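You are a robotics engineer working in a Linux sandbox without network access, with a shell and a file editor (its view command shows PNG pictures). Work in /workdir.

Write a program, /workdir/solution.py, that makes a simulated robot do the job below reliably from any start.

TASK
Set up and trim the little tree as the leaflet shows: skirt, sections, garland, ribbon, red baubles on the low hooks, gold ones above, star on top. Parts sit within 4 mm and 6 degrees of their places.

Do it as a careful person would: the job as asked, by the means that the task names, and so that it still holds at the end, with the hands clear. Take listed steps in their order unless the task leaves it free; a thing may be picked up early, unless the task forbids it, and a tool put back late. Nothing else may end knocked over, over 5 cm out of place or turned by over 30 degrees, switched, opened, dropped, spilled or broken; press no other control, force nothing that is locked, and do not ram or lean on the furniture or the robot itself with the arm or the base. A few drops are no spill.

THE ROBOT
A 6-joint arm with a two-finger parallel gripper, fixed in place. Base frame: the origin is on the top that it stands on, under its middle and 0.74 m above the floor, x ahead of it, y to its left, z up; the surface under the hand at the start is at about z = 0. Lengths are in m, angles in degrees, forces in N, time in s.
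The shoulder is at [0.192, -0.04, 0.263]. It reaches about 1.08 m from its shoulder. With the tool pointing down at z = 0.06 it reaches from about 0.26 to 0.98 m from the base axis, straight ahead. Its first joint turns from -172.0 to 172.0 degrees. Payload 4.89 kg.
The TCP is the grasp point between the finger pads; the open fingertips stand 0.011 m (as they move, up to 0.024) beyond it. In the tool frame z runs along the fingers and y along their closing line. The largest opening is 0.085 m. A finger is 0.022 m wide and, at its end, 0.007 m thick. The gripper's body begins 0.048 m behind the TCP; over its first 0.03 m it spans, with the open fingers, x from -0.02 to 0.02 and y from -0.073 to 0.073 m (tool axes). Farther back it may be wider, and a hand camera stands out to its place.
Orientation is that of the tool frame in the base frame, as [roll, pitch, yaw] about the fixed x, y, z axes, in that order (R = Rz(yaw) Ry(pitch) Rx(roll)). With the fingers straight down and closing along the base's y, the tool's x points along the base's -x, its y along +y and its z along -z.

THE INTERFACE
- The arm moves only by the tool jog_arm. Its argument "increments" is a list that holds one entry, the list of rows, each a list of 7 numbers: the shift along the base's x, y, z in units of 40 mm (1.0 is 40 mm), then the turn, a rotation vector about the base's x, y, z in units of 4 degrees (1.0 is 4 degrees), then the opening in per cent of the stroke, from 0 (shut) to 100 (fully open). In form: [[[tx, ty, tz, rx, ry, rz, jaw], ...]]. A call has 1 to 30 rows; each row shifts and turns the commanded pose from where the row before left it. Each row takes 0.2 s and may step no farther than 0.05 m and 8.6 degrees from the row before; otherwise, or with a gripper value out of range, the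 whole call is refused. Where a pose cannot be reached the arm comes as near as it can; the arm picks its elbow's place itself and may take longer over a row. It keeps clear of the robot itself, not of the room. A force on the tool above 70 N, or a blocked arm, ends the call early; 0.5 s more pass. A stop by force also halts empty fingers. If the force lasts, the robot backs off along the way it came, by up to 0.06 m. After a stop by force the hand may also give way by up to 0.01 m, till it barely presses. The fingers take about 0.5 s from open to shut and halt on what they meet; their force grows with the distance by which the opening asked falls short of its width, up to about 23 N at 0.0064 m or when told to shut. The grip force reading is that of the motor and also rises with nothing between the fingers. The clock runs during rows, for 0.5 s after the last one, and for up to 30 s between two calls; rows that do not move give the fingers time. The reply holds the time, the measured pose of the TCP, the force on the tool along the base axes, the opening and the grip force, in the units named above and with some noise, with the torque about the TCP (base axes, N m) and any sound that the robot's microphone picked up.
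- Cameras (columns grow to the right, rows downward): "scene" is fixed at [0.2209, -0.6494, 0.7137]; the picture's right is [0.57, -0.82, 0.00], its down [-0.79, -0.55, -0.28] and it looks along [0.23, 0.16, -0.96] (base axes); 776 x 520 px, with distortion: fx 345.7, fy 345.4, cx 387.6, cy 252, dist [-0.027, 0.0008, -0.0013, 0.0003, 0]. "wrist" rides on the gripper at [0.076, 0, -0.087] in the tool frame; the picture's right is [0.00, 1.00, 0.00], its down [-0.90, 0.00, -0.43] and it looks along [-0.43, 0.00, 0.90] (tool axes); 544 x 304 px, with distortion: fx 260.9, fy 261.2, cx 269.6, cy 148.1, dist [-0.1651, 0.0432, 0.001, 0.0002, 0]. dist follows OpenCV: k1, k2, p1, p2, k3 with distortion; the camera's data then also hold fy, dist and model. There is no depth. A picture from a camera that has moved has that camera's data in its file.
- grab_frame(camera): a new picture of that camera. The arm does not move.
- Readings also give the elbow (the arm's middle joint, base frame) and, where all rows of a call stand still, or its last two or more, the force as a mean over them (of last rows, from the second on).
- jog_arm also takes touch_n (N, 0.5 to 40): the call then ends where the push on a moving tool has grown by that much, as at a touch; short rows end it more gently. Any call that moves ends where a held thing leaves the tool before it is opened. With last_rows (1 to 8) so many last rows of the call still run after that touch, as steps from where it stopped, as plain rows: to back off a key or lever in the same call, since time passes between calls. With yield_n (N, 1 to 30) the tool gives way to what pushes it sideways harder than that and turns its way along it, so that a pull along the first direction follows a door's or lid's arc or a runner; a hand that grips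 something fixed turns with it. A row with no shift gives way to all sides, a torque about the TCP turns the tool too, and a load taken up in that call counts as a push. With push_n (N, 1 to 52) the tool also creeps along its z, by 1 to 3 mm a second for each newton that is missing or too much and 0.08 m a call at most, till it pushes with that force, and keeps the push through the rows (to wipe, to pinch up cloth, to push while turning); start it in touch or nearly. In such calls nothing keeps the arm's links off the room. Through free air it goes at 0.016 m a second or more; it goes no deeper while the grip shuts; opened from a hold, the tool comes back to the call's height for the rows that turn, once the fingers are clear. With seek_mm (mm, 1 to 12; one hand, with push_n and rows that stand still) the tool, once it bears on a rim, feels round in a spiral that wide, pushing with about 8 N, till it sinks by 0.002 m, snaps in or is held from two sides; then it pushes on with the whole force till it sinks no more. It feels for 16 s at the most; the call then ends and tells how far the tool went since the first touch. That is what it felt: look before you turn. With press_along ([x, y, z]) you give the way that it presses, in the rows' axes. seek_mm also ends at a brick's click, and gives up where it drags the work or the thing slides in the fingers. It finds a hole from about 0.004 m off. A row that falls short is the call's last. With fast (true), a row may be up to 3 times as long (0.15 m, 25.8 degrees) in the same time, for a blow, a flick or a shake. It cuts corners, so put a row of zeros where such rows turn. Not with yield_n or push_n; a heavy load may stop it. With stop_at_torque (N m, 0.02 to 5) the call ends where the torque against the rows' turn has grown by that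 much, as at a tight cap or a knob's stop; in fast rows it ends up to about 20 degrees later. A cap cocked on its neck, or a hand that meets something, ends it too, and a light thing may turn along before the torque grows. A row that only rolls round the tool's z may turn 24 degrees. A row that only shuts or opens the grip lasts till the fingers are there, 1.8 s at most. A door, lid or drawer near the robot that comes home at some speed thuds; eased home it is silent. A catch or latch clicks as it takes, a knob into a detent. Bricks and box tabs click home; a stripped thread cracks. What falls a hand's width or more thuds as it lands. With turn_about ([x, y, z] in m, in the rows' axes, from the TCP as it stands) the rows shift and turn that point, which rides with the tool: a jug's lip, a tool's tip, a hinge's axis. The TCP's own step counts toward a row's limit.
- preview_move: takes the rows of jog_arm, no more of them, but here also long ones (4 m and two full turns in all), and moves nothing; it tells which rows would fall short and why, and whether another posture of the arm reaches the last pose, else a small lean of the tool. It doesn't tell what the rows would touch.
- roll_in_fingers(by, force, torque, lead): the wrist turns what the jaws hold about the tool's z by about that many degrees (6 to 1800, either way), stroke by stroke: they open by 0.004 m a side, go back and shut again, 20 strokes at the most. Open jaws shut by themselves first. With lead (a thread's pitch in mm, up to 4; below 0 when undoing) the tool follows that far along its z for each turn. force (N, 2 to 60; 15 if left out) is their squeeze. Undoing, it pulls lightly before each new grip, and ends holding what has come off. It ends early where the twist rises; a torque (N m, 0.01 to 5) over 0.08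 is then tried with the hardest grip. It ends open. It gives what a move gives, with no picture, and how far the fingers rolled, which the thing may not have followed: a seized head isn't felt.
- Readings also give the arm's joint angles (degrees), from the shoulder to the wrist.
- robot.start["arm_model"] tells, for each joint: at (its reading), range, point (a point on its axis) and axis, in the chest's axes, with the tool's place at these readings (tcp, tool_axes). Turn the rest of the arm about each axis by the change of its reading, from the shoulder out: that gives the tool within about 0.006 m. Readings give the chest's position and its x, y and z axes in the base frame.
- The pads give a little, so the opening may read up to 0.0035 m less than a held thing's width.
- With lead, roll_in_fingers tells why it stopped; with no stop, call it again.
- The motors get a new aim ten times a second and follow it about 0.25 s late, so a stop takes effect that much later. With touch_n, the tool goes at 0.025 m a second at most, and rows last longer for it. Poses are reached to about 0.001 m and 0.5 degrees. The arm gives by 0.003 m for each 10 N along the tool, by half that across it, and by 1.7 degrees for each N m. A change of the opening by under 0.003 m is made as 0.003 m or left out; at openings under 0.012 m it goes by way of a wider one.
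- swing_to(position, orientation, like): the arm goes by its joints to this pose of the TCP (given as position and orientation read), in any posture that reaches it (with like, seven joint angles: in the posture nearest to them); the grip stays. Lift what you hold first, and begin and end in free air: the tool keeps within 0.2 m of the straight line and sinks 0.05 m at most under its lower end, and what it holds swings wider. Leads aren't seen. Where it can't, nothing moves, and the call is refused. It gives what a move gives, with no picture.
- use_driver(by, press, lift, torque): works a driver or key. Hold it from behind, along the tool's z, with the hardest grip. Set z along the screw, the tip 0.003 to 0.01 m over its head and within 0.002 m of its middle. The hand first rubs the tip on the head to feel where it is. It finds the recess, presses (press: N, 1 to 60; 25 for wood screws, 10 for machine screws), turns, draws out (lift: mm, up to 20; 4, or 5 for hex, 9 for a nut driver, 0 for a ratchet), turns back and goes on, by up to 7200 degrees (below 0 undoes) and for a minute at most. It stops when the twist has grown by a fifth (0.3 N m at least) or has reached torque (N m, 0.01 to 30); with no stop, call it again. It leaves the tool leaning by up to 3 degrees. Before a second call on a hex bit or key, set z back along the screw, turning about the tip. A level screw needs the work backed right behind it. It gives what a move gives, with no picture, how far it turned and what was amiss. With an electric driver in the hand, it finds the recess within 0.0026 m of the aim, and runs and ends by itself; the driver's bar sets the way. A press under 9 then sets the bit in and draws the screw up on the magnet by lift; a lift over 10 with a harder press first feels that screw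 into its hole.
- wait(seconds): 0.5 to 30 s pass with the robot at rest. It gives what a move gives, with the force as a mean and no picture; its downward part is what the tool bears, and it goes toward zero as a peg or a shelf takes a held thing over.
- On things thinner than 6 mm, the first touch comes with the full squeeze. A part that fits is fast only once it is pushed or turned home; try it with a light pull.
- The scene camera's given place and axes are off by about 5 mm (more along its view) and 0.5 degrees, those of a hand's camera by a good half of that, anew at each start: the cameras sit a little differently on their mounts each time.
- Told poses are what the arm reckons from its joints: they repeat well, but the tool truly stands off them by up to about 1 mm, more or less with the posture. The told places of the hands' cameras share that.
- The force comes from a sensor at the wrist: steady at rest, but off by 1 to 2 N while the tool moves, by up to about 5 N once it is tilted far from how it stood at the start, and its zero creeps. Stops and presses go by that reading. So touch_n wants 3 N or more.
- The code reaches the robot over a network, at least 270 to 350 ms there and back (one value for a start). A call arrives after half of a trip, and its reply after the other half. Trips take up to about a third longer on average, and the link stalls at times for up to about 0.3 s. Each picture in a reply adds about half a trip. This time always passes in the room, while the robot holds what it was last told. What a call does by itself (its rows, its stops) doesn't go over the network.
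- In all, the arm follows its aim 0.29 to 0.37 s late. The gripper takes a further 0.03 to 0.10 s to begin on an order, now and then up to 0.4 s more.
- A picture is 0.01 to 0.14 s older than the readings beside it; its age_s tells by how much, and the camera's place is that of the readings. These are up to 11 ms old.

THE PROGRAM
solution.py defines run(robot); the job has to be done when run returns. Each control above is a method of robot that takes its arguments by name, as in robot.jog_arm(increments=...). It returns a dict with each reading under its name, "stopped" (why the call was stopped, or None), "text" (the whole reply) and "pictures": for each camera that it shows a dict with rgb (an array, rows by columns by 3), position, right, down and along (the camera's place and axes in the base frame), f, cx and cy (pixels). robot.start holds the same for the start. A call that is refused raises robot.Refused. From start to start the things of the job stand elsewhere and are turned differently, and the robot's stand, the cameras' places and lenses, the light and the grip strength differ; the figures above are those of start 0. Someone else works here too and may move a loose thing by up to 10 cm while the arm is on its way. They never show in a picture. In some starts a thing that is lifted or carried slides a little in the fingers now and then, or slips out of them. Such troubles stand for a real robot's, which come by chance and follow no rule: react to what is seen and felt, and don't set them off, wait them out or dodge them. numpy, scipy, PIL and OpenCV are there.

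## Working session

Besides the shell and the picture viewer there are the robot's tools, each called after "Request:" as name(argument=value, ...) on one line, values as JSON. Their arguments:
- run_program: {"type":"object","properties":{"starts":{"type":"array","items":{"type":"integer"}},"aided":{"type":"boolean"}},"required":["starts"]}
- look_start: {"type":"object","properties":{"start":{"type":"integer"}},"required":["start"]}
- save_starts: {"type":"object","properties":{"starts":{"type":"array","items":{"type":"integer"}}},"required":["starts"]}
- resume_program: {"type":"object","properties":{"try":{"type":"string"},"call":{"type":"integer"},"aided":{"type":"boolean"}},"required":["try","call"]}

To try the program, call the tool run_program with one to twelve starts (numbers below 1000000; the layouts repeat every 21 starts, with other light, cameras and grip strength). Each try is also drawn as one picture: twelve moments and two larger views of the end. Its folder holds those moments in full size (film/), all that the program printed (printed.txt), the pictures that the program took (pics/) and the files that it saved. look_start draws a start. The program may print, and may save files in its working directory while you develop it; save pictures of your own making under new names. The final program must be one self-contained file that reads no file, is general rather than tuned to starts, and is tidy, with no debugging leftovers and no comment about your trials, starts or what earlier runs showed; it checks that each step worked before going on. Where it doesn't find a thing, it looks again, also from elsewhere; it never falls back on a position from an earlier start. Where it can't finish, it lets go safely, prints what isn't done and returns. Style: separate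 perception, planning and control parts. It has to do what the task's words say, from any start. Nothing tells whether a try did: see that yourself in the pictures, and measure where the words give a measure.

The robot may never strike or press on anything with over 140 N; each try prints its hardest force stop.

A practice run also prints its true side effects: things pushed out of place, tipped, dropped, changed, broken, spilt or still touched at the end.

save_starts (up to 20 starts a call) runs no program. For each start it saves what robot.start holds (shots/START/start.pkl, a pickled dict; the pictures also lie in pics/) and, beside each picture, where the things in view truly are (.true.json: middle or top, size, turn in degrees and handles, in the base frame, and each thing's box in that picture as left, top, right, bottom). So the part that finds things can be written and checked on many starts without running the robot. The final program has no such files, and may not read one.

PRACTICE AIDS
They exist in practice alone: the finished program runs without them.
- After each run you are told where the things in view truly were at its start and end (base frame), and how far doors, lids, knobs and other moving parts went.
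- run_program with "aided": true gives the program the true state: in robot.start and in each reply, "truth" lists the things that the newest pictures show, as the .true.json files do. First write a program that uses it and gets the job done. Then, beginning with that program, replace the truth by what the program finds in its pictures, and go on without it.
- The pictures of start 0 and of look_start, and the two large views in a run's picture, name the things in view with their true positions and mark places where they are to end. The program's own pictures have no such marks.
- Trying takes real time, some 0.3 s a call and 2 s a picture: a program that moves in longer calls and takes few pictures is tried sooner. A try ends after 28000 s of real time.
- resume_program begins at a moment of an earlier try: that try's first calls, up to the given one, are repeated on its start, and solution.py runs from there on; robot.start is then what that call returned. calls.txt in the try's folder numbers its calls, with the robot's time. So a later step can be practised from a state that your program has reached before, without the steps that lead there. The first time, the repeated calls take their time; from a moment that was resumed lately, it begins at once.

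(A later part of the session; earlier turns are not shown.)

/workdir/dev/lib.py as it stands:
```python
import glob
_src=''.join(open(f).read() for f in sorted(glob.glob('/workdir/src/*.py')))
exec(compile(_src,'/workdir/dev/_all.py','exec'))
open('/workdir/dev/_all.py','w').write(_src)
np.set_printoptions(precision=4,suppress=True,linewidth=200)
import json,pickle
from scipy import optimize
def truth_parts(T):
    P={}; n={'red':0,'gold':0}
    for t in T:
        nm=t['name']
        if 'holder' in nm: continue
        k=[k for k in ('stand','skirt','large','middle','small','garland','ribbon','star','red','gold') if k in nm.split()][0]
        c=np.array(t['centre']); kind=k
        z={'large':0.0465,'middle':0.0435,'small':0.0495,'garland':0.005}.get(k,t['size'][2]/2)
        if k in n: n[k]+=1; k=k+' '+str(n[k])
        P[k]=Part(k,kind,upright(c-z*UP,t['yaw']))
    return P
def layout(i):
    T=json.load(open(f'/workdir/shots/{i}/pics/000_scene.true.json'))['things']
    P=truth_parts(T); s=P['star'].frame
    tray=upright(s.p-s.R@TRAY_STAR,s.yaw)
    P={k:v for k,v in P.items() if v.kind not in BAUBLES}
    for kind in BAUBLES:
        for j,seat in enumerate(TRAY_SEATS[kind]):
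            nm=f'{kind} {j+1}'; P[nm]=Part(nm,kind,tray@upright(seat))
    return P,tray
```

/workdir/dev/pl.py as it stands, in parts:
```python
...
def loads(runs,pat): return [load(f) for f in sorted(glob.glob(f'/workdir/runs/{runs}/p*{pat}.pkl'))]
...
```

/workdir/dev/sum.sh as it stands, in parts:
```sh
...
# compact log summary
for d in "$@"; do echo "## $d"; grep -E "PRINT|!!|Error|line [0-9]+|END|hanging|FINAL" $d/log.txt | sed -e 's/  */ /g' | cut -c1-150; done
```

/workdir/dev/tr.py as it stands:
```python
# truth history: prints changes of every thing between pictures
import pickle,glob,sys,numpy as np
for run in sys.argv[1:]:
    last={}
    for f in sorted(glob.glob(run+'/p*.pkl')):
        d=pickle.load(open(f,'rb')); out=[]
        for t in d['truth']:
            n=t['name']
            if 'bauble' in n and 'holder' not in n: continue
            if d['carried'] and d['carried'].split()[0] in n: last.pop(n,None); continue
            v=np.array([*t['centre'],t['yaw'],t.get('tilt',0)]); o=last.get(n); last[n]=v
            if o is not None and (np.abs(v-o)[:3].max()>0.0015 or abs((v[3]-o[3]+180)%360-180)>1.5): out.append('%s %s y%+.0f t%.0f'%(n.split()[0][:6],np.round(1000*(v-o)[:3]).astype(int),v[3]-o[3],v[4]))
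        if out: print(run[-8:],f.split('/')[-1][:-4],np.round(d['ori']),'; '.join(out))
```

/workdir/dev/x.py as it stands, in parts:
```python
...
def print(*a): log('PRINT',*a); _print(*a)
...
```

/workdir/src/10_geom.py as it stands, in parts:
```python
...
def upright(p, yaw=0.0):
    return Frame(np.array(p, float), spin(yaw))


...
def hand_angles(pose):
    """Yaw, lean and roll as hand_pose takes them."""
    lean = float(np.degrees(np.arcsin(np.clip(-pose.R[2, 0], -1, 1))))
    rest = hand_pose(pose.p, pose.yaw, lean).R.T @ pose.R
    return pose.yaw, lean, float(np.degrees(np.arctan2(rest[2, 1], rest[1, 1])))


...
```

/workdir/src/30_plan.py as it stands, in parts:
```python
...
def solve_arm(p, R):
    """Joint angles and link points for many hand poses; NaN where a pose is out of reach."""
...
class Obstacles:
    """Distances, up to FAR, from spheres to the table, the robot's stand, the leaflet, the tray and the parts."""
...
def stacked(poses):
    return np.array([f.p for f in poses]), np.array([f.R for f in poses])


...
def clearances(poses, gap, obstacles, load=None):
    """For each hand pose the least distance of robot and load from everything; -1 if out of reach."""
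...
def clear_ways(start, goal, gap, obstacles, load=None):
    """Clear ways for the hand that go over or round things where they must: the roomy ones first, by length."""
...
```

```bash
cd /workdir && for s in 22 23 24 25 26 27 28 29 31 32 33 36; do echo "## $s"; grep -E "PRINT (slip|truth)|!!|FINAL" runs/023_start$s/log.txt | sed -e 's/  */ /g' | cut -c1-170 | uniq -c | head -14; done
```

```text
## 22
      1  !! MOVED p006_survey_build_survey little tree stand [-55. 25. 0. 1.] 0
      1  fix stand !!NO 0.39/420 [ 0.3115 -0.4986 -0. ] yaw 0.0 tilt 0.0 err 54 -26 -0 y0 tilt 0/0 
      1 FINAL bauble tilts []
## 23
      1  !! MOVED p006_survey_build_survey little tree stand [ 60. -37. 0. -1.] 0
      1  fix stand !!NO 0.40/420 [ 0.3102 -0.4937 -0. ] yaw 0.0 tilt 0.0 err -63 32 -0 y0 tilt 0/0 
      1 PRINT slip at [ 0.4402 -0.6583 0.1154] from [ 0.4336 -0.6581 -0. ]
      1 FINAL bauble tilts []
## 24
      1  fix small !!NO 0.17/91 [ 0.2789 -0.5513 0.2123] yaw -1.2 tilt 0.0 err -1 -1 -0 y-0 tilt 0/0 
      1  !! MOVED p053_red_hang_look_at_hook large tree section [0. 0. 0. 8.] 0
      1  !! MOVED p053_red_hang_look_at_hook small tree section [0. 0. 0. 6.] 0
      1  !! MOVED p053_red_hang_look_at_hook middle tree section [1. 0. 0. 6.] 0
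      1  fix red !!NO 0.19/65 [ 0.3821 -0.4896 0.0222] yaw 119.9 tilt 0.2 err 6 -13 -1 y-8 tilt 0/1 
      1  fix red !!NO 0.23/65 [ 0.337 -0.6526 0.023 ] yaw 28.8 tilt 2.6 err -18 -8 -0 y-9 tilt 3/1 
      1 FINAL bauble tilts [1, 1, 1, 0, 0, 1, 1, 1]
## 25
      1  fix small !!NO 0.18/91 [ 0.3727 -0.4853 0.2122] yaw 4.2 tilt 0.0 err -0 -0 -0 y-1 tilt 0/0 
      1 FINAL bauble tilts [1, 1, 1, 1, 1, 0, 1, 1]
## 26
      1  fix skirt !!NO 0.06/112 [ 0.4319 -0.6718 -0. ] yaw 0.0 tilt 0.0 err -19 55 -0 y0 tilt 0/0 
      1  fix ribbon !!NO 0.07/113 [ 0.2581 -0.3417 -0. ] yaw 0.0 tilt 0.0 err -73 156 -175 y0 tilt 0/1 
      1  fix ribbon !!NO 0.11/79 [ 0.2041 -0.541 -0. ] yaw 0.0 tilt 0.0 err -127 -43 -175 y0 tilt 0/1 
      1  fix ribbon !!NO 0.09/100 [ 0.253 -0.2959 0. ] yaw 0.0 tilt 0.0 err -78 202 -175 y0 tilt 0/1 
      1  fix ribbon !!NO 0.06/270 [ 0.1708 -0.355 0. ] yaw 0.0 tilt 0.0 err -160 143 -175 y0 tilt 0/1 
      1  fix ribbon !!NO 0.10/73 [ 0.2497 -0.2224 -0. ] yaw 0.0 tilt 0.0 err -81 276 -175 y0 tilt 0/1 
      1 FINAL bauble tilts []
## 27
      1  fix stand !!NO 0.49/180 [ 0.3719 -0.4973 -0. ] yaw 0.0 tilt 0.0 err -4 -4 -0 y0 tilt 0/0 
      1 PRINT slip at [ 0.363 -0.5742 0.178 ] from [ 0.4157 -0.6676 -0. ]
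      1  !! MOVED p016_dropskirt_do_step__wd little tree skirt [-15. 32. -19. 0.] 0
      1 PRINT truth [('little tree skirt', [0.402, -0.635, 0.022], 86.0, 0)] guess [ 0.3673 -0.5711 0. ]
      1  fix ribbon !!NO 0.17/29 [ 0.5028 -0.4914 -0. ] yaw 0.0 tilt 0.0 err 128 1 -175 y0 tilt 0/1 
      1  fix ribbon !!NO 0.11/119 [ 0.0993 -0.4072 0. ] yaw -0.0 tilt 0.0 err -276 85 -175 y-0 tilt 0/1 
      1  fix ribbon !!NO 0.15/31 [ 0.369 -0.6187 0. ] yaw 0.0 tilt 0.0 err -6 -127 -175 y0 tilt 0/1 
      1  fix ribbon !!NO 0.12/133 [ 0.1099 -0.3563 0. ] yaw 0.0 tilt 0.0 err -265 136 -175 y0 tilt 0/1 
      1  fix ribbon !!NO 0.15/30 [ 0.3694 -0.6187 0. ] yaw 0.0 tilt 0.0 err -6 -127 -175 y0 tilt 0/1 
      1  fix ribbon !!NO 0.09/134 [ 0.1035 -0.4047 0. ] yaw 0.0 tilt 0.0 err -272 87 -175 y0 tilt 0/1 
      1 FINAL bauble tilts []
## 28
      1  !! MOVED p092_star_bring_gauge small tree section [-224. 226. -186. -92.] 79
      1  !! MOVED p092_star_bring_gauge wired ribbon hoop [-6. 1. 0. -2.] 3
      1  !! MOVED p093_star_stack_locate small tree section [ -5. -8. -36. -13.] 119
      1  !! MOVED p093_star_stack_locate middle tree section [ 1. -1. 0. -8.] 0
      1  !! MOVED p093_star_stack_locate wired ribbon hoop [ 0. 0. 0. -7.] 3
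      1  fix star !!NO 0.00/57 [ 0.1713 -0.1986 0.01 ] yaw 73.8 tilt 0.0 err -9 46 32 y-71 tilt 0/97 
      1  fix star !!NO 0.00/57 [ 0.1712 -0.1986 0.01 ] yaw 73.8 tilt 0.0 err -9 46 32 y-71 tilt 0/97 
      1  fix star !!NO 0.00/57 [ 0.1713 -0.1984 0.01 ] yaw 73.9 tilt 0.0 err -9 47 32 y-71 tilt 0/97 
      1 FINAL bauble tilts []
## 29
      1  !! MOVED p034_ribbon_do_step_lay_ring middle tree section [0. 0. 0. 5.] 0
      1  fix small !!NO 0.10/77 [ 0.4651 -0.0686 -0. ] yaw 0.2 tilt 0.0 err 0 -15 -1 y-10 tilt 0/0 
      1  fix small !!NO 0.15/79 [ 0.4789 -0.0475 -0. ] yaw -2.6 tilt 0.0 err 14 7 -1 y-13 tilt 0/0 
      1  fix small !!NO 0.12/84 [ 0.4747 -0.0438 0. ] yaw -3.6 tilt 0.0 err 10 10 -0 y-14 tilt 0/0 
      1 FINAL bauble tilts [0, 1, 1, 1, 1, 0, 1, 1]
## 31
      1  fix star !!NO 0.10/31 [ 0.2207 -0.1673 0.0397] yaw 92.2 tilt 2.2 err 0 -2 -1 y1 tilt 2/0 change [0.6 0. 0.1] [ 0.7 -1.9 -0. ]
      1  fix star !!NO 0.13/26 [ 0.2927 -0.5169 0.3267] yaw -50.4 tilt 2.2 err -0 0 -1 y2 tilt 2/1 change [ 0.1 0.2 -0.1] [-0.8 2.2 0.2]
      1 FINAL bauble tilts [1, 0, 0, 0, 0, 0, 1, 0]
## 32
      1  !! MOVED p036_ribbon_take_gauge middle tree section [ 0. 0. 0. -4.] 0
      1  fix small !!NO 0.17/91 [ 0.3654 -0.515 0.2119] yaw 0.7 tilt 0.0 err -1 -0 -1 y1 tilt 0/0 
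      1  !! MOVED p060_red_take_gauge star topper [ 2. -4. 0. -1.] 0
      1 FINAL bauble tilts [0, 2, 1, 0, 1, 1, 0, 1]
## 33
      1 PRINT slip at [ 0.3448 -0.1073 0.1497] from [ 0.2718 -0.0274 -0. ]
      1  !! MOVED p033_dropribbon_do_step__wd wired ribbon hoop [ 20. -22. -21. -3.] 0
      1 PRINT truth [('wired ribbon hoop', [0.296, -0.046, 0.009], 56.0, 0)] guess [ 0.3226 -0.0733 0. ]
      1 FINAL bauble tilts [1, 1, 1, 1, 0, 0, 1, 1]
## 36
      1  fix skirt !!NO 0.43/296 [ 0.3998 -0.6502 -0. ] yaw -0.0 tilt 0.0 err -2 4 -0 y-0 tilt 0/0 
      1  fix stand !!NO 0.49/180 [ 0.3731 -0.4803 -0. ] yaw 0.0 tilt 0.0 err -2 -0 -0 y0 tilt 0/0 
      1  fix large !!NO 0.06/90 [ 0.2985 -0.891 0. ] yaw 3.4 tilt 0.0 err -3 24 -0 y-11 tilt 0/0 
      1  fix garland !!NO 0.40/235 [ 0.2052 -0.6345 -0. ] yaw -0.0 tilt 0.0 err 0 4 -0 y-0 tilt 0/0 
      1 FINAL bauble tilts [0, 1, 1, 2, 1, 1, 1, 2]
```

```bash
cd /workdir && sed -n '/== star/,$p' runs/023_start28/log.txt | cut -c1-190 | head -24; sed -n '/== ribbon/,/not to be found/p' runs/023_start27/log.txt | cut -c1-190 | head -24;  sed -n '/== ribbon/,/not to be found/p' runs/023_start26/log.txt | cut -c1-190 | head -14; sed -n '1,/== skirt/p' runs/023_start36/log.txt | cut -c1-150; python3 dev/sheet.py runs/023_start28/p0{89,90,91,92}*.pkl runs/023_start36/p00{1,2}*.pkl -c 3 -s 1.0
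```

```text
== star t 769.3 cpu 57
  # p088_star_stack_locate t 774.5 hand [ 0.177 -0.259  0.152] [-135.  -20.    0.]
     fix tray OK 0.67/168 [ 0.1439 -0.2906  0.    ] yaw 74.4 tilt 0.0  
   grip star [ 90. -68.  -0.] world [164. -68.   0.]
  # p089_star_bring_to_tree_take t 782.8 hand [ 0.228 -0.214  0.047] [164. -68.   0.]
     fix star OK 0.54/57 [ 0.1706 -0.1979  0.01  ] yaw 73.6 tilt 0.0 err -0 0 0 y-0 tilt 0/0 
     jog {'touch_n': 5} t 789.0 [0.1898, -0.2036, 0.0311] left [-0.4  0.1 -0.7] F [1.2, 0.2, 0.3] gap 0.0259 None
  # p090_star_take_gauge t 793.5 hand [ 0.19  -0.204  0.06 ] [163. -68.   0.]
     fix star OK 0.61/37 [ 0.1705 -0.1981  0.0406] yaw 73.3 tilt 0.3 err 1 -0 1 y0 tilt 0/0 change [-0.1  0.4  0.8] [ 0.2 -0.2 -0.2]
  # p091_star_bring_gauge t 804.0 hand [ 0.34  -0.49   0.348] [-10. -68.  -0.]
     fix star OK 0.38/36 [ 0.3574 -0.4934  0.3267] yaw -100.5 tilt 2.3 err -2 -1 -0 y1 tilt 2/0 change [ 0.5 -2.6 -2. ] [-2.1  0.5 -0. ]
     jog {'touch_n': 12} t 811.2 [0.3426, -0.4902, 0.3317] left [ -0.2   0.2 -23.6] F [-1.5, -0.8, 0.6] gap 0.0178 stopped in row 10: the force on the tool changed by as much as was ask
     jog {'touch_n': 12} t 819.0 [0.3462, -0.4907, 0.3271] left [  0.2   0.7 -19. ] F [-1.7, -1.0, 2.2] gap 0.0178 stopped in row 15: the force on the tool changed by as much as was ask
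     jog {'touch_n': 12} t 826.6 [0.344, -0.4871, 0.3273] left [  0.4   0.6 -19.2] F [-1.9, -1.3, 2.6] gap 0.0178 stopped in row 14: the force on the tool changed by as much as was ask
     jog {'touch_n': 12} t 834.1 [0.3402, -0.4864, 0.3276] left [  0.2  -0.1 -19.5] F [-1.1, -1.5, 3.5] gap 0.0178 stopped in row 14: the force on the tool changed by as much as was ask
     jog {'touch_n': 12} t 841.6 [0.3383, -0.4899, 0.3277] left [  0.1  -0.1 -19.6] F [-1.6, -0.9, 2.8] gap 0.0178 stopped in row 14: the force on the tool changed by as much as was ask
     jog {'touch_n': 12} t 849.2 [0.3413, -0.494, 0.3279] left [ -0.9   0.5 -19.8] F [-1.7, -0.6, 2.6] gap 0.0178 stopped in row 14: the force on the tool changed by as much as was ask
     jog {'touch_n': 12} t 856.8 [0.3446, -0.494, 0.3274] left [ -0.2   0.5 -19.3] F [-2.2, -1.0, 3.1] gap 0.0178 stopped in row 14: the force on the tool changed by as much as was ask
PRINT Trouble: the star does not slide home.
     jog {'touch_n': 10} t 861.5 [0.3077, -0.4872, 0.3548] left [ 0.  -0.  -0.3] F [-1.5, -0.9, 1.1] gap 0.0178 None
  # p092_star_bring_gauge t 870.5 hand [ 0.189 -0.204  0.061] [166. -70.  -1.]
   !! MOVED p092_star_bring_gauge small tree section [-224.  226. -186.  -92.] 79
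   !! MOVED p092_star_bring_gauge wired ribbon hoop [-6.  1.  0. -2.] 3
     fix star OK 0.55/43 [ 0.1727 -0.1992  0.0428] yaw 73.7 tilt 19.1 err -1 -0 -0 y4 tilt 19/17 change [-0.7 -1.6  3.1] [-19.4  -0.5  -0.4]
== ribbon t 343.0 cpu 33
  # p041_ribbon_lay_ring_locate t 354.5 hand [ 0.259 -0.001  0.15 ] [-120.  -20.   -0.]
     fix ribbon OK 0.44/100 [ 0.2375 -0.0388 -0.    ] yaw 0.0 tilt 0.0 err -2 0 -0 y0 tilt 0/0 
   grip ribbon [-45.  32.  26.] world [-45.  32.  26.]
  # p042_ribbon_bring_to_tree_take t 367.5 hand [ 0.279 -0.061  0.066] [-45.  32.  27.]
     fix ribbon OK 0.47/90 [ 0.238  -0.0409  0.    ] yaw 0.0 tilt 0.0 err -1 -2 0 y0 tilt 0/0 
     jog {'touch_n': 5} t 373.7 [0.2784, -0.0341, 0.0326] left [-0.5  0.1 -0.9] F [-0.1, -0.5, -1.9] gap 0.0148 None
  # p043_ribbon_take_gauge t 377.2 hand [ 0.278 -0.034  0.052] [-45.  32.  26.]
     fix ribbon OK 0.50/60 [ 0.2407 -0.0487  0.0216] yaw 5.1 tilt 1.1 err -0 -3 1 y0 tilt 1/1 change [ 2.2 -8.2  1.4] [-0.1  1.   4.9]
  # p044_ribbon_bring_gauge t 384.1 hand [ 0.338 -0.478  0.28 ] [90. 31. 27.]
     fix ribbon OK 0.31/57 [ 0.373  -0.4969  0.2481] yaw 137.9 tilt 0.6 err -0 -2 0 y-0 tilt 1/1 change [-0.5  3.7 -1.4] [ 0.4  0.4 -1.8]
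     jog {'touch_n': 4} t 390.2 [0.3397, -0.4763, 0.212] left [-0.  -0.3 -0.4] F [-3.6, -0.6, -0.4] gap 0.0032 None
  # p045_ribbon_do_step_lay_ring t 398.2 hand [ 0.375 -0.538  0.344] [ 90. -20.   0.]
     fix middle OK 0.75/36 [ 0.3754 -0.4945  0.1447] yaw -10.2 tilt 0.0 err -1 -1 0 y-0 tilt 0/0 
     fix ribbon OK 0.51/99 [ 0.3734 -0.4926  0.1743] yaw 139.7 tilt 1.6 err -2 -1 -1 y0 tilt 2/1 
   grip ribbon [ 45.  32. -26.] world [-176.   32.  -28.]
  # p046_ribbon_bring_to_tree_take t 406.0 hand [ 0.328 -0.485  0.24 ] [-176.   32.  -28.]
     fix ribbon OK 0.32/87 [ 0.3727 -0.4938  0.1746] yaw 139.7 tilt 1.3 err -2 -2 -0 y-0 tilt 1/1 
     jog {'touch_n': 5} t 412.8 [0.346, -0.4644, 0.2101] left [ 0.5  1.1 -3.5] F [-0.1, 0.7, 0.2] gap 0.0155 stopped in row 13: the force on the tool changed by as much as was ask
PRINT Trouble: the hand met something on its way to the ribbon.
     jog {'touch_n': 10} t 415.7 [0.3324, -0.48, 0.2505] left [0.3 0.7 2. ] F [0.8, 0.1, -1.7] gap 0.016 None
== ribbon t 415.7 cpu 36
  # p047_ribbon_lay_ring_locate t 420.9 hand [ 0.418 -0.493  0.324] [180. -20.   0.]
     fix ribbon !!NO 0.17/29 [ 0.5028 -0.4914 -0.    ] yaw 0.0 tilt 0.0 err 128 1 -175 y0 tilt 0/1 
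== ribbon t 252.8 cpu 30
  # p033_ribbon_lay_ring_locate t 263.2 hand [ 0.251 -0.008  0.149] [-135.  -20.   -0.]
     fix ribbon OK 0.34/100 [ 0.2207 -0.0404 -0.    ] yaw 0.0 tilt 0.0 err 1 2 -0 y0 tilt 0/0 
   grip ribbon [  0.  32. -26.] world [  0.  32. -26.]
  # p034_ribbon_bring_to_tree_take t 275.8 hand [ 0.264 -0.054  0.066] [ -0.  32. -26.]
     fix ribbon OK 0.45/87 [ 0.2213 -0.0395  0.    ] yaw 0.0 tilt 0.0 err 1 3 0 y0 tilt 0/0 
     jog {'touch_n': 5} t 281.9 [0.2448, -0.0724, 0.0318] left [-0.3 -0.2 -0.1] F [-1.1, -1.3, -1.0] gap 0.0148 None
  # p035_ribbon_take_gauge t 285.2 hand [ 0.245 -0.072  0.051] [  1.  32. -26.]
     fix ribbon OK 0.43/53 [ 0.2287 -0.0348  0.0211] yaw -5.3 tilt 2.3 err 2 2 0 y-0 tilt 2/2 change [7.  4.4 1.6] [ 0.7  2.2 -5.5]
  # p036_ribbon_bring_gauge t 291.4 hand [ 0.314 -0.533  0.281] [-50.  30. -27.]
     fix ribbon OK 0.43/56 [ 0.3318 -0.4985  0.2483] yaw -54.5 tilt 2.5 err 2 -0 1 y-0 tilt 3/3 change [ 0.2 -1.2 -1.2] [ 0.2 -2.8  1.1]
     jog {'touch_n': 4} t 297.1 [0.3156, -0.5332, 0.2111] left [ 0.  -0.1 -0.5] F [-1.2, -1.0, -1.0] gap 0.003 None
  # p037_ribbon_do_step_lay_ring t 304.7 hand [ 0.302 -0.466  0.344] [-45. -20.  -0.]
     fix middle OK 0.92/36 [ 0.3326 -0.497   0.1447] yaw 79.9 tilt 0.0 err -0 2 0 y-0 tilt 0/0 
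  # p001_survey_survey_overview t 5.7 hand [ 0.246 -0.8    0.366] [-180.    0.    0.]
  # p002_survey_survey_overview t 9.9 hand [ 0.311 -0.45   0.375] [-180.  -10.    0.]
  # p003_survey_survey_overview t 14.3 hand [ 0.31  -0.1    0.374] [-180.  -10.   -0.]
     fix skirt !!NO 0.43/296 [ 0.3998 -0.6502 -0.    ] yaw -0.0 tilt 0.0 err -2 4 -0 y-0 tilt 0/0 
     fix stand !!NO 0.49/180 [ 0.3731 -0.4803 -0.    ] yaw 0.0 tilt 0.0 err -2 -0 -0 y0 tilt 0/0 
     fix large !!NO 0.06/90 [ 0.2985 -0.891   0.    ] yaw 3.4 tilt 0.0 err -3 24 -0 y-11 tilt 0/0 
     fix middle OK 0.29/122 [ 0.4112 -0.2729 -0.    ] yaw 3.5 tilt 0.0 err -3 2 -1 y-0 tilt 0/0 
     fix small OK 0.30/182 [ 0.4659 -0.0578  0.    ] yaw 0.8 tilt 0.0 err -5 -2 -0 y-0 tilt 0/0 
     fix garland !!NO 0.40/235 [ 0.2052 -0.6345 -0.    ] yaw -0.0 tilt 0.0 err 0 4 -0 y-0 tilt 0/0 
     fix ribbon OK 0.24/200 [ 0.2607 -0.0671 -0.    ] yaw -0.0 tilt 0.0 err 1 -7 -0 y-0 tilt 0/0 
     fix tray None
     fix tray OK 0.36/425 [ 0.1912 -0.2787 -0.    ] yaw 80.3 tilt 0.0  
  # p004_survey_survey_overview t 32.6 hand [ 0.25  -0.716  0.366] [90. -0.  0.]
  # p005_survey_survey_overview t 36.7 hand [ 0.25  -0.43   0.375] [ 90. -10.   0.]
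  # p006_survey_survey_overview t 41.0 hand [ 0.25  -0.081  0.374] [ 90. -10.   0.]
     fix skirt OK 0.49/185 [ 0.399  -0.6541 -0.    ] yaw -0.0 tilt 0.0 err -3 -0 -0 y-0 tilt 0/0 
     fix stand OK 0.62/116 [ 0.3725 -0.4771 -0.    ] yaw 0.0 tilt 0.0 err -2 3 -0 y0 tilt 0/0 
     fix large OK 0.41/60 [ 0.3    -0.9099 -0.    ] yaw 14.5 tilt 0.0 err -1 5 -1 y0 tilt 0/0 
     fix garland OK 0.46/159 [ 0.2056 -0.6339 -0.    ] yaw -0.0 tilt 0.0 err 1 5 -0 y-0 tilt 0/0 
  # p007_survey_build_survey t 50.1 hand [ 0.237 -0.55   0.428] [ 0. 15. -0.]
  # p008_survey_build_survey t 53.7 hand [ 0.237 -0.749  0.428] [-0. 15.  0.]
leaflet (array([ 0.0936, -0.762 ,  0.    ]), -1.0)
  # p009_survey_build_survey t 58.4 hand [ 0.38  -0.477  0.149] [0. 0. 0.]
  # p010_survey_build_survey t 63.2 hand [ 0.373 -0.47   0.149] [90. -0. -0.]
  # p011_survey_build_survey t 68.2 hand [ 0.365 -0.477  0.149] [180.   0.  -0.]
  # p012_survey_build_survey t 72.4 hand [ 0.369 -0.484  0.148] [-120.   -0.    0.]
mount [-0.0005  0.0012 -0.0094] [-0.2531  0.1487  0.0582]
     fix skirt OK 0.80/491 [ 0.4031 -0.6535 -0.    ] yaw -0.0 tilt 0.0 err 1 0 -0 y-0 tilt 0/0 
     fix stand OK 0.87/540 [ 0.3762 -0.48   -0.    ] yaw 0.0 tilt 0.0 err 1 0 -0 y0 tilt 0/0 
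     fix large OK 0.47/157 [ 0.3019 -0.9141 -0.    ] yaw 14.4 tilt 0.0 err 1 1 -1 y0 tilt 0/0 
     fix middle OK 0.51/201 [ 0.4156 -0.2746 -0.    ] yaw 3.7 tilt 0.0 err 2 0 -1 y-0 tilt 0/0 
     fix small OK 0.50/273 [ 0.4715 -0.056   0.    ] yaw 0.9 tilt 0.0 err 0 0 -0 y-0 tilt 0/0 
     fix garland OK 0.87/398 [ 0.2058 -0.638  -0.    ] yaw -0.0 tilt 0.0 err 1 1 -0 y-0 tilt 0/0 
     fix ribbon OK 0.36/300 [ 0.2621 -0.0595  0.    ] yaw 0.0 tilt 0.0 err 2 0 0 y0 tilt 0/0 
     fix tray OK 0.65/735 [ 0.1904 -0.2756 -0.    ] yaw 80.3 tilt 0.0  
== skirt t 72.4 cpu 26
```

View /workdir/view/a.png

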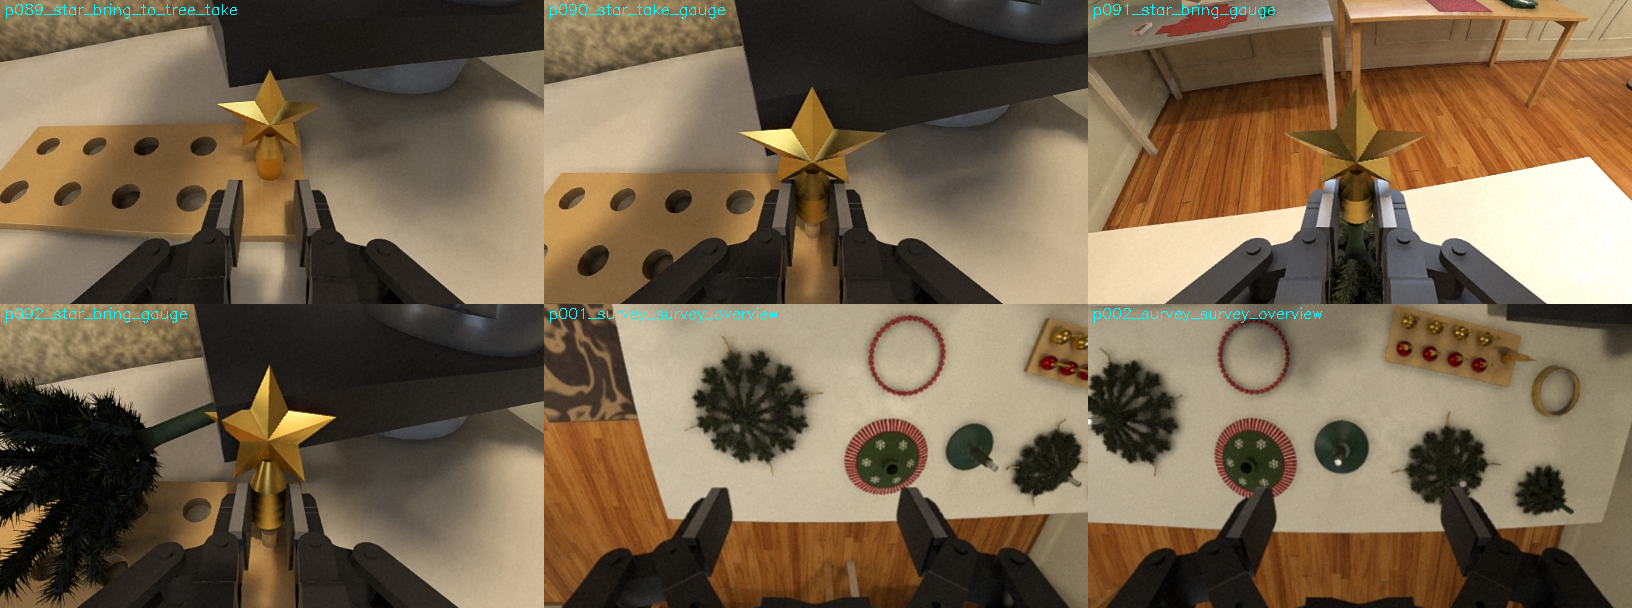

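```bash
cd /workdir && grep -B14 -A1 -m1 "MOVED p053" runs/023_start24/log.txt | cut -c1-170; echo; grep -B8 -A2 -m1 "MOVED p060" runs/023_start32/log.txt | cut -c1-170; echo; grep -c "touch_n': 12" runs/023*/log.txt | tr '\n' ' '; echo; grep -h "hung " runs/023_start{29,31}/log.txt | cut -c1-100 | head -40 | awk '{print $2,$(NF-2),$NF}' | tr '\n' ';'; python3 dev/tr.py runs/023_start{25,29,31,32,33,36} | cut -c1-170 | grep -v "_stack_is_in\|do_step_lay_ring.*wired [^;]*$" | head -40
```

```text
     fix tray OK 0.58/166 [ 0.2125 -0.2944 -0.    ] yaw 104.7 tilt 0.0  
   grip red bauble 1 [-75.  33.   0.] world [30. 33. -0.]
  # p049_red_hang_take t 434.5 hand [ 0.286 -0.362  0.077] [30. 33.  0.]
     fix red OK 0.62/65 [ 0.2579 -0.3782  0.0056] yaw 105.0 tilt 2.1 err -1 -0 -0 y0 tilt 2/1 
     jog {'touch_n': 5} t 441.0 [0.2647, -0.3732, 0.0374] left [ 0.1 -0.3  0.6] F [-0.1, 1.3, 1.5] gap 0.0346 None
  # p050_red_take_gauge t 445.0 hand [ 0.277 -0.366  0.066] [29. 35. -1.]
     fix red OK 0.60/48 [ 0.2683 -0.3708  0.0349] yaw 104.9 tilt 3.1 err -1 -1 -0 y-0 tilt 3/2 change [0.  2.  0.8] [ 1.5 -2.6  0.2]
  # p051_red_bring_gauge t 455.8 hand [ 0.361 -0.688  0.073] [-48.  32.  -3.]
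     fix red OK 0.66/46 [ 0.3539 -0.6832  0.0408] yaw 30.9 tilt 1.0 err -3 1 -1 y2 tilt 1/2 change [-0.7 -0.3 -0.4] [-0.9 -0.7  1.9]
  # p052_red_do_step_hang t 464.5 hand [ 0.364 -0.677  0.094] [-51.  33.  -4.]
     hung 0.51 [ 0.3  0.9 -0.2] lat -1.2 err -2 0 -1 y1 tilt 1/1
     fix red OK 0.51/65 [ 0.3389 -0.6533  0.022 ] yaw 28.4 tilt 1.2 err -2 0 -1 y1 tilt 1/1 
== red t 464.5 cpu 39
  # p053_red_hang_look_at_hook t 476.1 hand [ 0.22  -0.437  0.195] [118.   5.   0.]
   !! MOVED p053_red_hang_look_at_hook large tree section [0. 0. 0. 8.] 0
   !! MOVED p053_red_hang_look_at_hook small tree section [0. 0. 0. 6.] 0

     fix large OK 0.34/24 [ 0.3677 -0.5171  0.0705] yaw 88.9 tilt 0.0 err 1 -2 -0 y1 tilt 0/0 
  # p058_red_hang_locate t 454.1 hand [ 0.174 -0.371  0.152] [ 15. -20.   0.]
     fix tray OK 0.63/168 [ 0.2169 -0.3619  0.    ] yaw 93.5 tilt 0.0  
   grip red bauble 3 [-90.  33.  -0.] world [ 3. 33. -0.]
  # p059_red_hang_take t 459.1 hand [ 0.271 -0.359  0.076] [ 4. 33. -0.]
     fix red OK 0.73/65 [ 0.2394 -0.3604  0.0056] yaw 93.4 tilt 0.4 err 1 -1 -0 y0 tilt 0/1 
     jog {'touch_n': 5} t 465.2 [0.2474, -0.3611, 0.0387] left [-0.4  1.  -0.5] F [0.3, -1.2, 0.3] gap 0.0345 None
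  # p060_red_take_gauge t 468.8 hand [ 0.261 -0.36   0.068] [ 3. 33.  0.]
   !! MOVED p060_red_take_gauge star topper [ 2. -4.  0. -1.] 0
     fix red OK 0.69/48 [ 0.2528 -0.3621  0.0359] yaw 95.0 tilt 2.7 err -0 -1 -0 y2 tilt 3/4 change [-1.5  0.9  0.1] [0.2 2.8 1.8]
  # p061_red_bring_gauge t 476.1 hand [ 0.528 -0.521  0.074] [-1. 33.  4.]

runs/023_start22/log.txt:28 runs/023_start23/log.txt:7 runs/023_start24/log.txt:5 runs/023_start25/log.txt:5 runs/023_start26/log.txt:3 runs/023_start27/log.txt:7 runs/023_start28/log.txt:11 runs/023_start29/log.txt:5 runs/023_start31/log.txt:5 runs/023_start32/log.txt:5 runs/023_start33/log.txt:5 runs/023_start36/log.txt:5 
0.73 y-0 1/1;0.65 y-2 5/1;0.75 y1 2/0;0.56 y-1 2/1;0.55 y-3 2/1;0.43 y-7 0/2;0.55 y-0 3/1;0.47 y0 1/1;0.74 y-0 1/1;0.56 y-1 0/1;0.63 y0 4/1;0.66 y-1 4/0;0.86 y1 1/0;0.59 y-8 4/1;0.71 y-2 0/1;0.45 y-0 3/1;0.50 y1 3/2;0.53 y1 1/1;0.48 y7 2/0;0.45 y-12 4/1;0.38 y-10 0/0;0.52 y-1 4/1;0.42 y0 0/1;0.50 y-0 2/1;0.51 y7 2/0;0.43 y-1 6/0;0.61 y-12 5/0;0.43 y-10 2/0;0.74 y-1 0/0;0.41 y0 2/1;0.52 y1 3/1;0.45 y-0 3/0;_start29 p034_ribbon_do_step_lay_ring [180. -20. 135.] middle [0 0 0] y+5 t0
_start32 p036_ribbon_take_gauge [156.  31.  77.] large [0 0 0] y-2 t0; middle [0 0 0] y-4 t0
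_start32 p048_red_take_gauge [-180.   33. -176.] star [ 1 -2  0] y+0 t0
_start32 p057_red_hang_look_at_hook [-180.    5.   -1.] bauble [ 0 -4  0] y-1 t0
_start32 p060_red_take_gauge [-180.   33.    3.] star [ 2 -4  0] y-1 t0
_start32 p061_red_bring_gauge [-176.   33.   -1.] bauble [ 0 -2  0] y+0 t0
_start32 p072_gold_take_gauge [180.  42.   3.] bauble [ 0 -2  0] y+0 t0
_start33 p063_red_take_gauge [-177.  -26.  152.] star [0 2 0] y+1 t0
```

```bash
cd /workdir && cat > dev/t1.py <<'EOF'
exec(open('/workdir/dev/pl.py').read())
for run,a,b in (('023_start24','052','053'),('019_start14','051','052')):
    v=loads(run,a+'*')[0]; w=loads(run,b+'*')[0]
    parts=list(w.parts.values()); ob=Obstacles(parts,w.tray,upright([0.11,-0.8,0]))
    way=next(clear_ways(v.hand,w.hand,0.037,ob))
    c=clearances(way,0.037,ob); print(run,len(way),[t['yaw'] for x in (v,w) for t in x.truth if 'large' in t['name']])
    for k in range(0,len(way),4): print(np.round(way[k].p,3),np.round(hand_angles(way[k])),'%.0f'%(1000*c[k]),np.round(solve_arm(*stacked([way[k]]))[0][0]))
EOF
python3 dev/t1.py; awk '$2>463 && $2<477' runs/023_start24/calls.txt | tr '\n' ';'
```

```text
023_start24 68 [120.0, 128.0]
[ 0.369 -0.666  0.097] [-51.  33.  -4.] 1 [-71.  64.  40.  74. 105. 163.]
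[ 0.382 -0.635  0.12 ] [-51.  33.  -4.] 21 [-69.  59.  47.  75. 104. 164.]
[ 0.382 -0.635  0.167] [-51.  33.  -4.] 15 [-69.  57.  44.  70. 104. 164.]
[ 0.382 -0.635  0.214] [-51.  33.  -4.] 40 [-69.  56.  39.  64. 104. 164.]
[ 0.382 -0.635  0.261] [-51.  33.  -4.] 40 [-69.  56.  33.  58. 104. 164.]
[ 0.382 -0.635  0.308] [-51.  33.  -4.] 40 [-69.  57.  24.  50. 104. 164.]
[ 0.372 -0.612  0.32 ] [-33.  30.  -3.] 40 [-67.  44.  46.  66. 110. 149.]
[ 0.36  -0.582  0.32 ] [-10.  26.  -3.] 40 [-66.  31.  69.  87. 114. 126.]
[ 0.347 -0.552  0.32 ] [14. 23. -2.] 40 [-66.  21.  86. 105. 113. 100.]
[ 0.335 -0.522  0.32 ] [37. 19. -2.] 40 [-68.  13.  98. 118. 107.  74.]
[ 0.321 -0.492  0.32 ] [60. 15. -1.] 40 [-71.   6. 107. 124. 100.  47.]
[ 0.308 -0.462  0.32 ] [83. 11. -1.] 40 [-75.   1. 111. 123.  93.  21.]
[ 0.294 -0.432  0.32 ] [107.   7.  -0.] 40 [-78.  -3. 114. 118.  89.  -4.]
[ 0.288 -0.418  0.298] [118.   5.   0.] 40 [-79.  -3. 117. 118.  89. -17.]
[ 0.288 -0.418  0.253] [118.   5.   0.] 40 [-79.  -0. 121. 126.  89. -17.]
[ 0.288 -0.418  0.209] [118.   5.   0.] 40 [-79.   4. 125. 133.  89. -17.]
[ 0.254 -0.429  0.196] [118.   5.   0.] 20 [-83.   5. 126. 136.  88. -22.]
019_start14 98 [101.0, 92.0]
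[ 0.147 -0.544  0.105] [176.  24.   2.] 11 [-106.   25.  119.  141.   67. -102.]
[ 0.147 -0.563  0.141] [176.  24.   2.] 13 [-105.   23.  115.  135.   67. -101.]
[ 0.147 -0.563  0.188] [176.  24.   2.] 15 [-105.   18.  112.  128.   67. -101.]
[ 0.147 -0.563  0.235] [176.  24.   2.] 16 [-105.   14.  109.  121.   67. -101.]
[ 0.147 -0.563  0.281] [176.  24.   2.] 17 [-105.   11.  106.  114.   67. -101.]
[ 0.147 -0.563  0.328] [176.  24.   2.] 18 [-105.    8.  101.  107.   67. -101.]
[ 0.147 -0.563  0.375] [176.  24.   2.] 18 [-105.    6.   96.  100.   67. -101.]
[ 0.147 -0.563  0.422] [176.  24.   2.] 18 [-105.    5.   90.   93.   67. -101.]
[ 0.147 -0.563  0.468] [176.  24.   2.] 18 [-105.    5.   84.   86.   67. -101.]
[ 0.155 -0.542  0.48 ] [177.  21.   2.] 25 [-104.    3.   84.   85.   69. -100.]
[ 0.202 -0.531  0.48 ] [179.  11.   2.] 40 [-94.   3.  83.  87.  79. -93.]
[ 0.247 -0.517  0.48 ] [-179.    1.    2.] 40 [-84.   5.  80.  87.  89. -85.]
[ 0.29  -0.499  0.48 ] [-177.  -10.    1.] 40 [-75.   7.  77.  84. 100. -78.]
[ 0.332 -0.478  0.48 ] [-175.  -20.    1.] 40 [-66.  11.  74.  79. 109. -71.]
[ 0.372 -0.453  0.48 ] [-173.  -30.    1.] 40 [-58.  15.  69.  71. 117. -62.]
[ 0.41  -0.424  0.48 ] [-170.  -40.    0.] 24 [-50.  20.  64.  61. 124. -53.]
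[ 0.444 -0.426  0.48 ] [-169.  -45.    0.] 18 [-47.  26.  56.  54. 127. -48.]
[ 0.475 -0.46   0.48 ] [-169.  -45.    0.] 17 [-47.  34.  43.  49. 127. -48.]
[ 0.49  -0.478  0.456] [-169.  -45.    0.] 17 [-47.  38.  41.  51. 127. -48.]
[ 0.49  -0.478  0.408] [-169.  -45.    0.] 17 [-47.  37.  50.  58. 127. -48.]
[ 0.49  -0.478  0.36 ] [-169.  -45.    0.] 17 [-47.  37.  57.  65. 127. -48.]
[ 0.49  -0.478  0.313] [-169.  -45.    0.] 17 [-47.  38.  62.  72. 127. -48.]
[ 0.49  -0.478  0.265] [-169.  -45.    0.] 17 [-47.  39.  67.  78. 127. -48.]
[ 0.49  -0.478  0.217] [-169.  -45.    0.] 17 [-47.  42.  70.  84. 127. -48.]
[ 0.49  -0.478  0.169] [-169.  -45.    0.] 17 [-47.  44.  73.  89. 127. -48.]
222 464.5 s jog_arm;223 465.0 s grab_frame;224 466.5 s preview_move;225 473.6 s jog_arm;226 476.1 s jog_arm;227 476.5 s grab_frame;
```

```bash
cd /workdir && for s in 29 31; do sed -n '/== red/,/== star/p' runs/023_start$s/log.txt | grep -E "grip |change|hung" | awk '/grip/{printf "\n%s", $0} /change/{match($0,/err [^c]*/); printf " | %s", substr($0,RSTART,RLENGTH)} /hung/{match($0,/err .*/); printf " || %s", substr($0,RSTART,RLENGTH)}' | sed -e 's/  */ /g' | cut -c1-190; done
```

```text
 grip red bauble 3 [-90. 41. -0.] world [-24. 41. -0.] | err -0 1 -1 y-1 tilt 5/6 | err -2 0 0 y-2 tilt 1/2 || err 0 1 -1 y-0 tilt 1/1
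 grip red bauble 2 [105. -33. -0.] world [171. -33. 0.] | err 0 -0 -2 y-3 tilt 9/6 | err -1 -0 -4 y-1 tilt 4/4 || err 1 1 -2 y-2 tilt 5/1
 grip red bauble 1 [105. -26. -0.] world [171. -26. 0.] | err 2 0 -1 y1 tilt 2/6 | err -0 -1 -2 y2 tilt 2/4 || err 1 1 -1 y1 tilt 2/0
 grip red bauble 4 [-90. 33. -0.] world [-24. 33. -0.] | err 1 0 -1 y-1 tilt 4/4 | err -0 0 -0 y-1 tilt 4/2 || err 1 -1 -1 y-1 tilt 2/1
 grip gold bauble 2 [-90. 33. -0.] world [-23. 33. -0.] | err 1 -0 -0 y-2 tilt 4/1 | err -0 -0 -1 y-2 tilt 3/4 || err 1 1 -1 y-3 tilt 2/1
 grip gold bauble 1 [ 90. -26. 0.] world [157. -26. 0.] | err 3 1 -6 y-11 tilt 4/4 | err -1 -2 -7 y-12 tilt 1/6 || err 1 0 -1 y-7 tilt 0/2
 grip gold bauble 3 [-90. 41. -0.] world [-24. 41. -0.] | err -0 -0 -0 y1 tilt 4/5 | err -1 -0 -0 y-0 tilt 2/3 || err 2 1 -1 y-0 tilt 3/1
 grip gold bauble 4 [-120. 41. 0.] world [-54. 41. -0.] | err -0 1 0 y0 tilt 3/3 | err 0 1 0 y-1 tilt 3/3 || err 1 2 -1 y0 tilt 1/1

 grip red bauble 2 [-90. 33. -0.] world [ 2. 33. -0.] | err -0 -1 -1 y2 tilt 5/6 | err -0 0 -1 y1 tilt 2/1 || err -1 0 -1 y1 tilt 3/2
 grip red bauble 1 [-75. 49. -0.] world [17. 49. -0.] | err -1 -2 -1 y-0 tilt 4/5 | err -0 -2 0 y1 tilt 1/1 || err -1 -2 -1 y1 tilt 1/1
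 grip red bauble 3 [-105. 33. -0.] world [-13. 33. -0.] | err 1 -0 -0 y3 tilt 6/6 | err 0 -1 1 y5 tilt 3/3 || err 1 -3 -1 y7 tilt 2/0
 grip red bauble 4 [-90. 26. 0.] world [ 2. 26. -0.] | err 1 -1 -0 y0 tilt 4/5 | err 4 3 -2 y-13 tilt 6/2 || err 1 1 -1 y-12 tilt 4/1
 grip gold bauble 2 [-90. 41. -0.] world [ 2. 41. -0.] | err -0 -0 -0 y1 tilt 2/0 | err 0 0 0 y-10 tilt 7/2 || err 0 -2 -1 y-10 tilt 0/0
 grip gold bauble 1 [-90. 26. 0.] world [ 2. 26. -0.] | err 0 -1 -1 y-0 tilt 3/3 | err -1 1 -1 y-0 tilt 3/2 || err -1 -0 -1 y-1 tilt 4/1
 grip gold bauble 3 [-90. 41. -0.] world [ 2. 41. -0.] | err -0 -0 0 y1 tilt 3/3 | err -0 0 1 y-1 tilt 2/1 || err 0 -1 -2 y0 tilt 0/1
 grip gold bauble 4 [-120. 49. 0.] world [-28. 49. -0.] | err -1 0 -0 y1 tilt 3/2 | err -0 -1 -1 y1 tilt 1/0 || err 1 -2 -1 y-0 tilt 2/1
```

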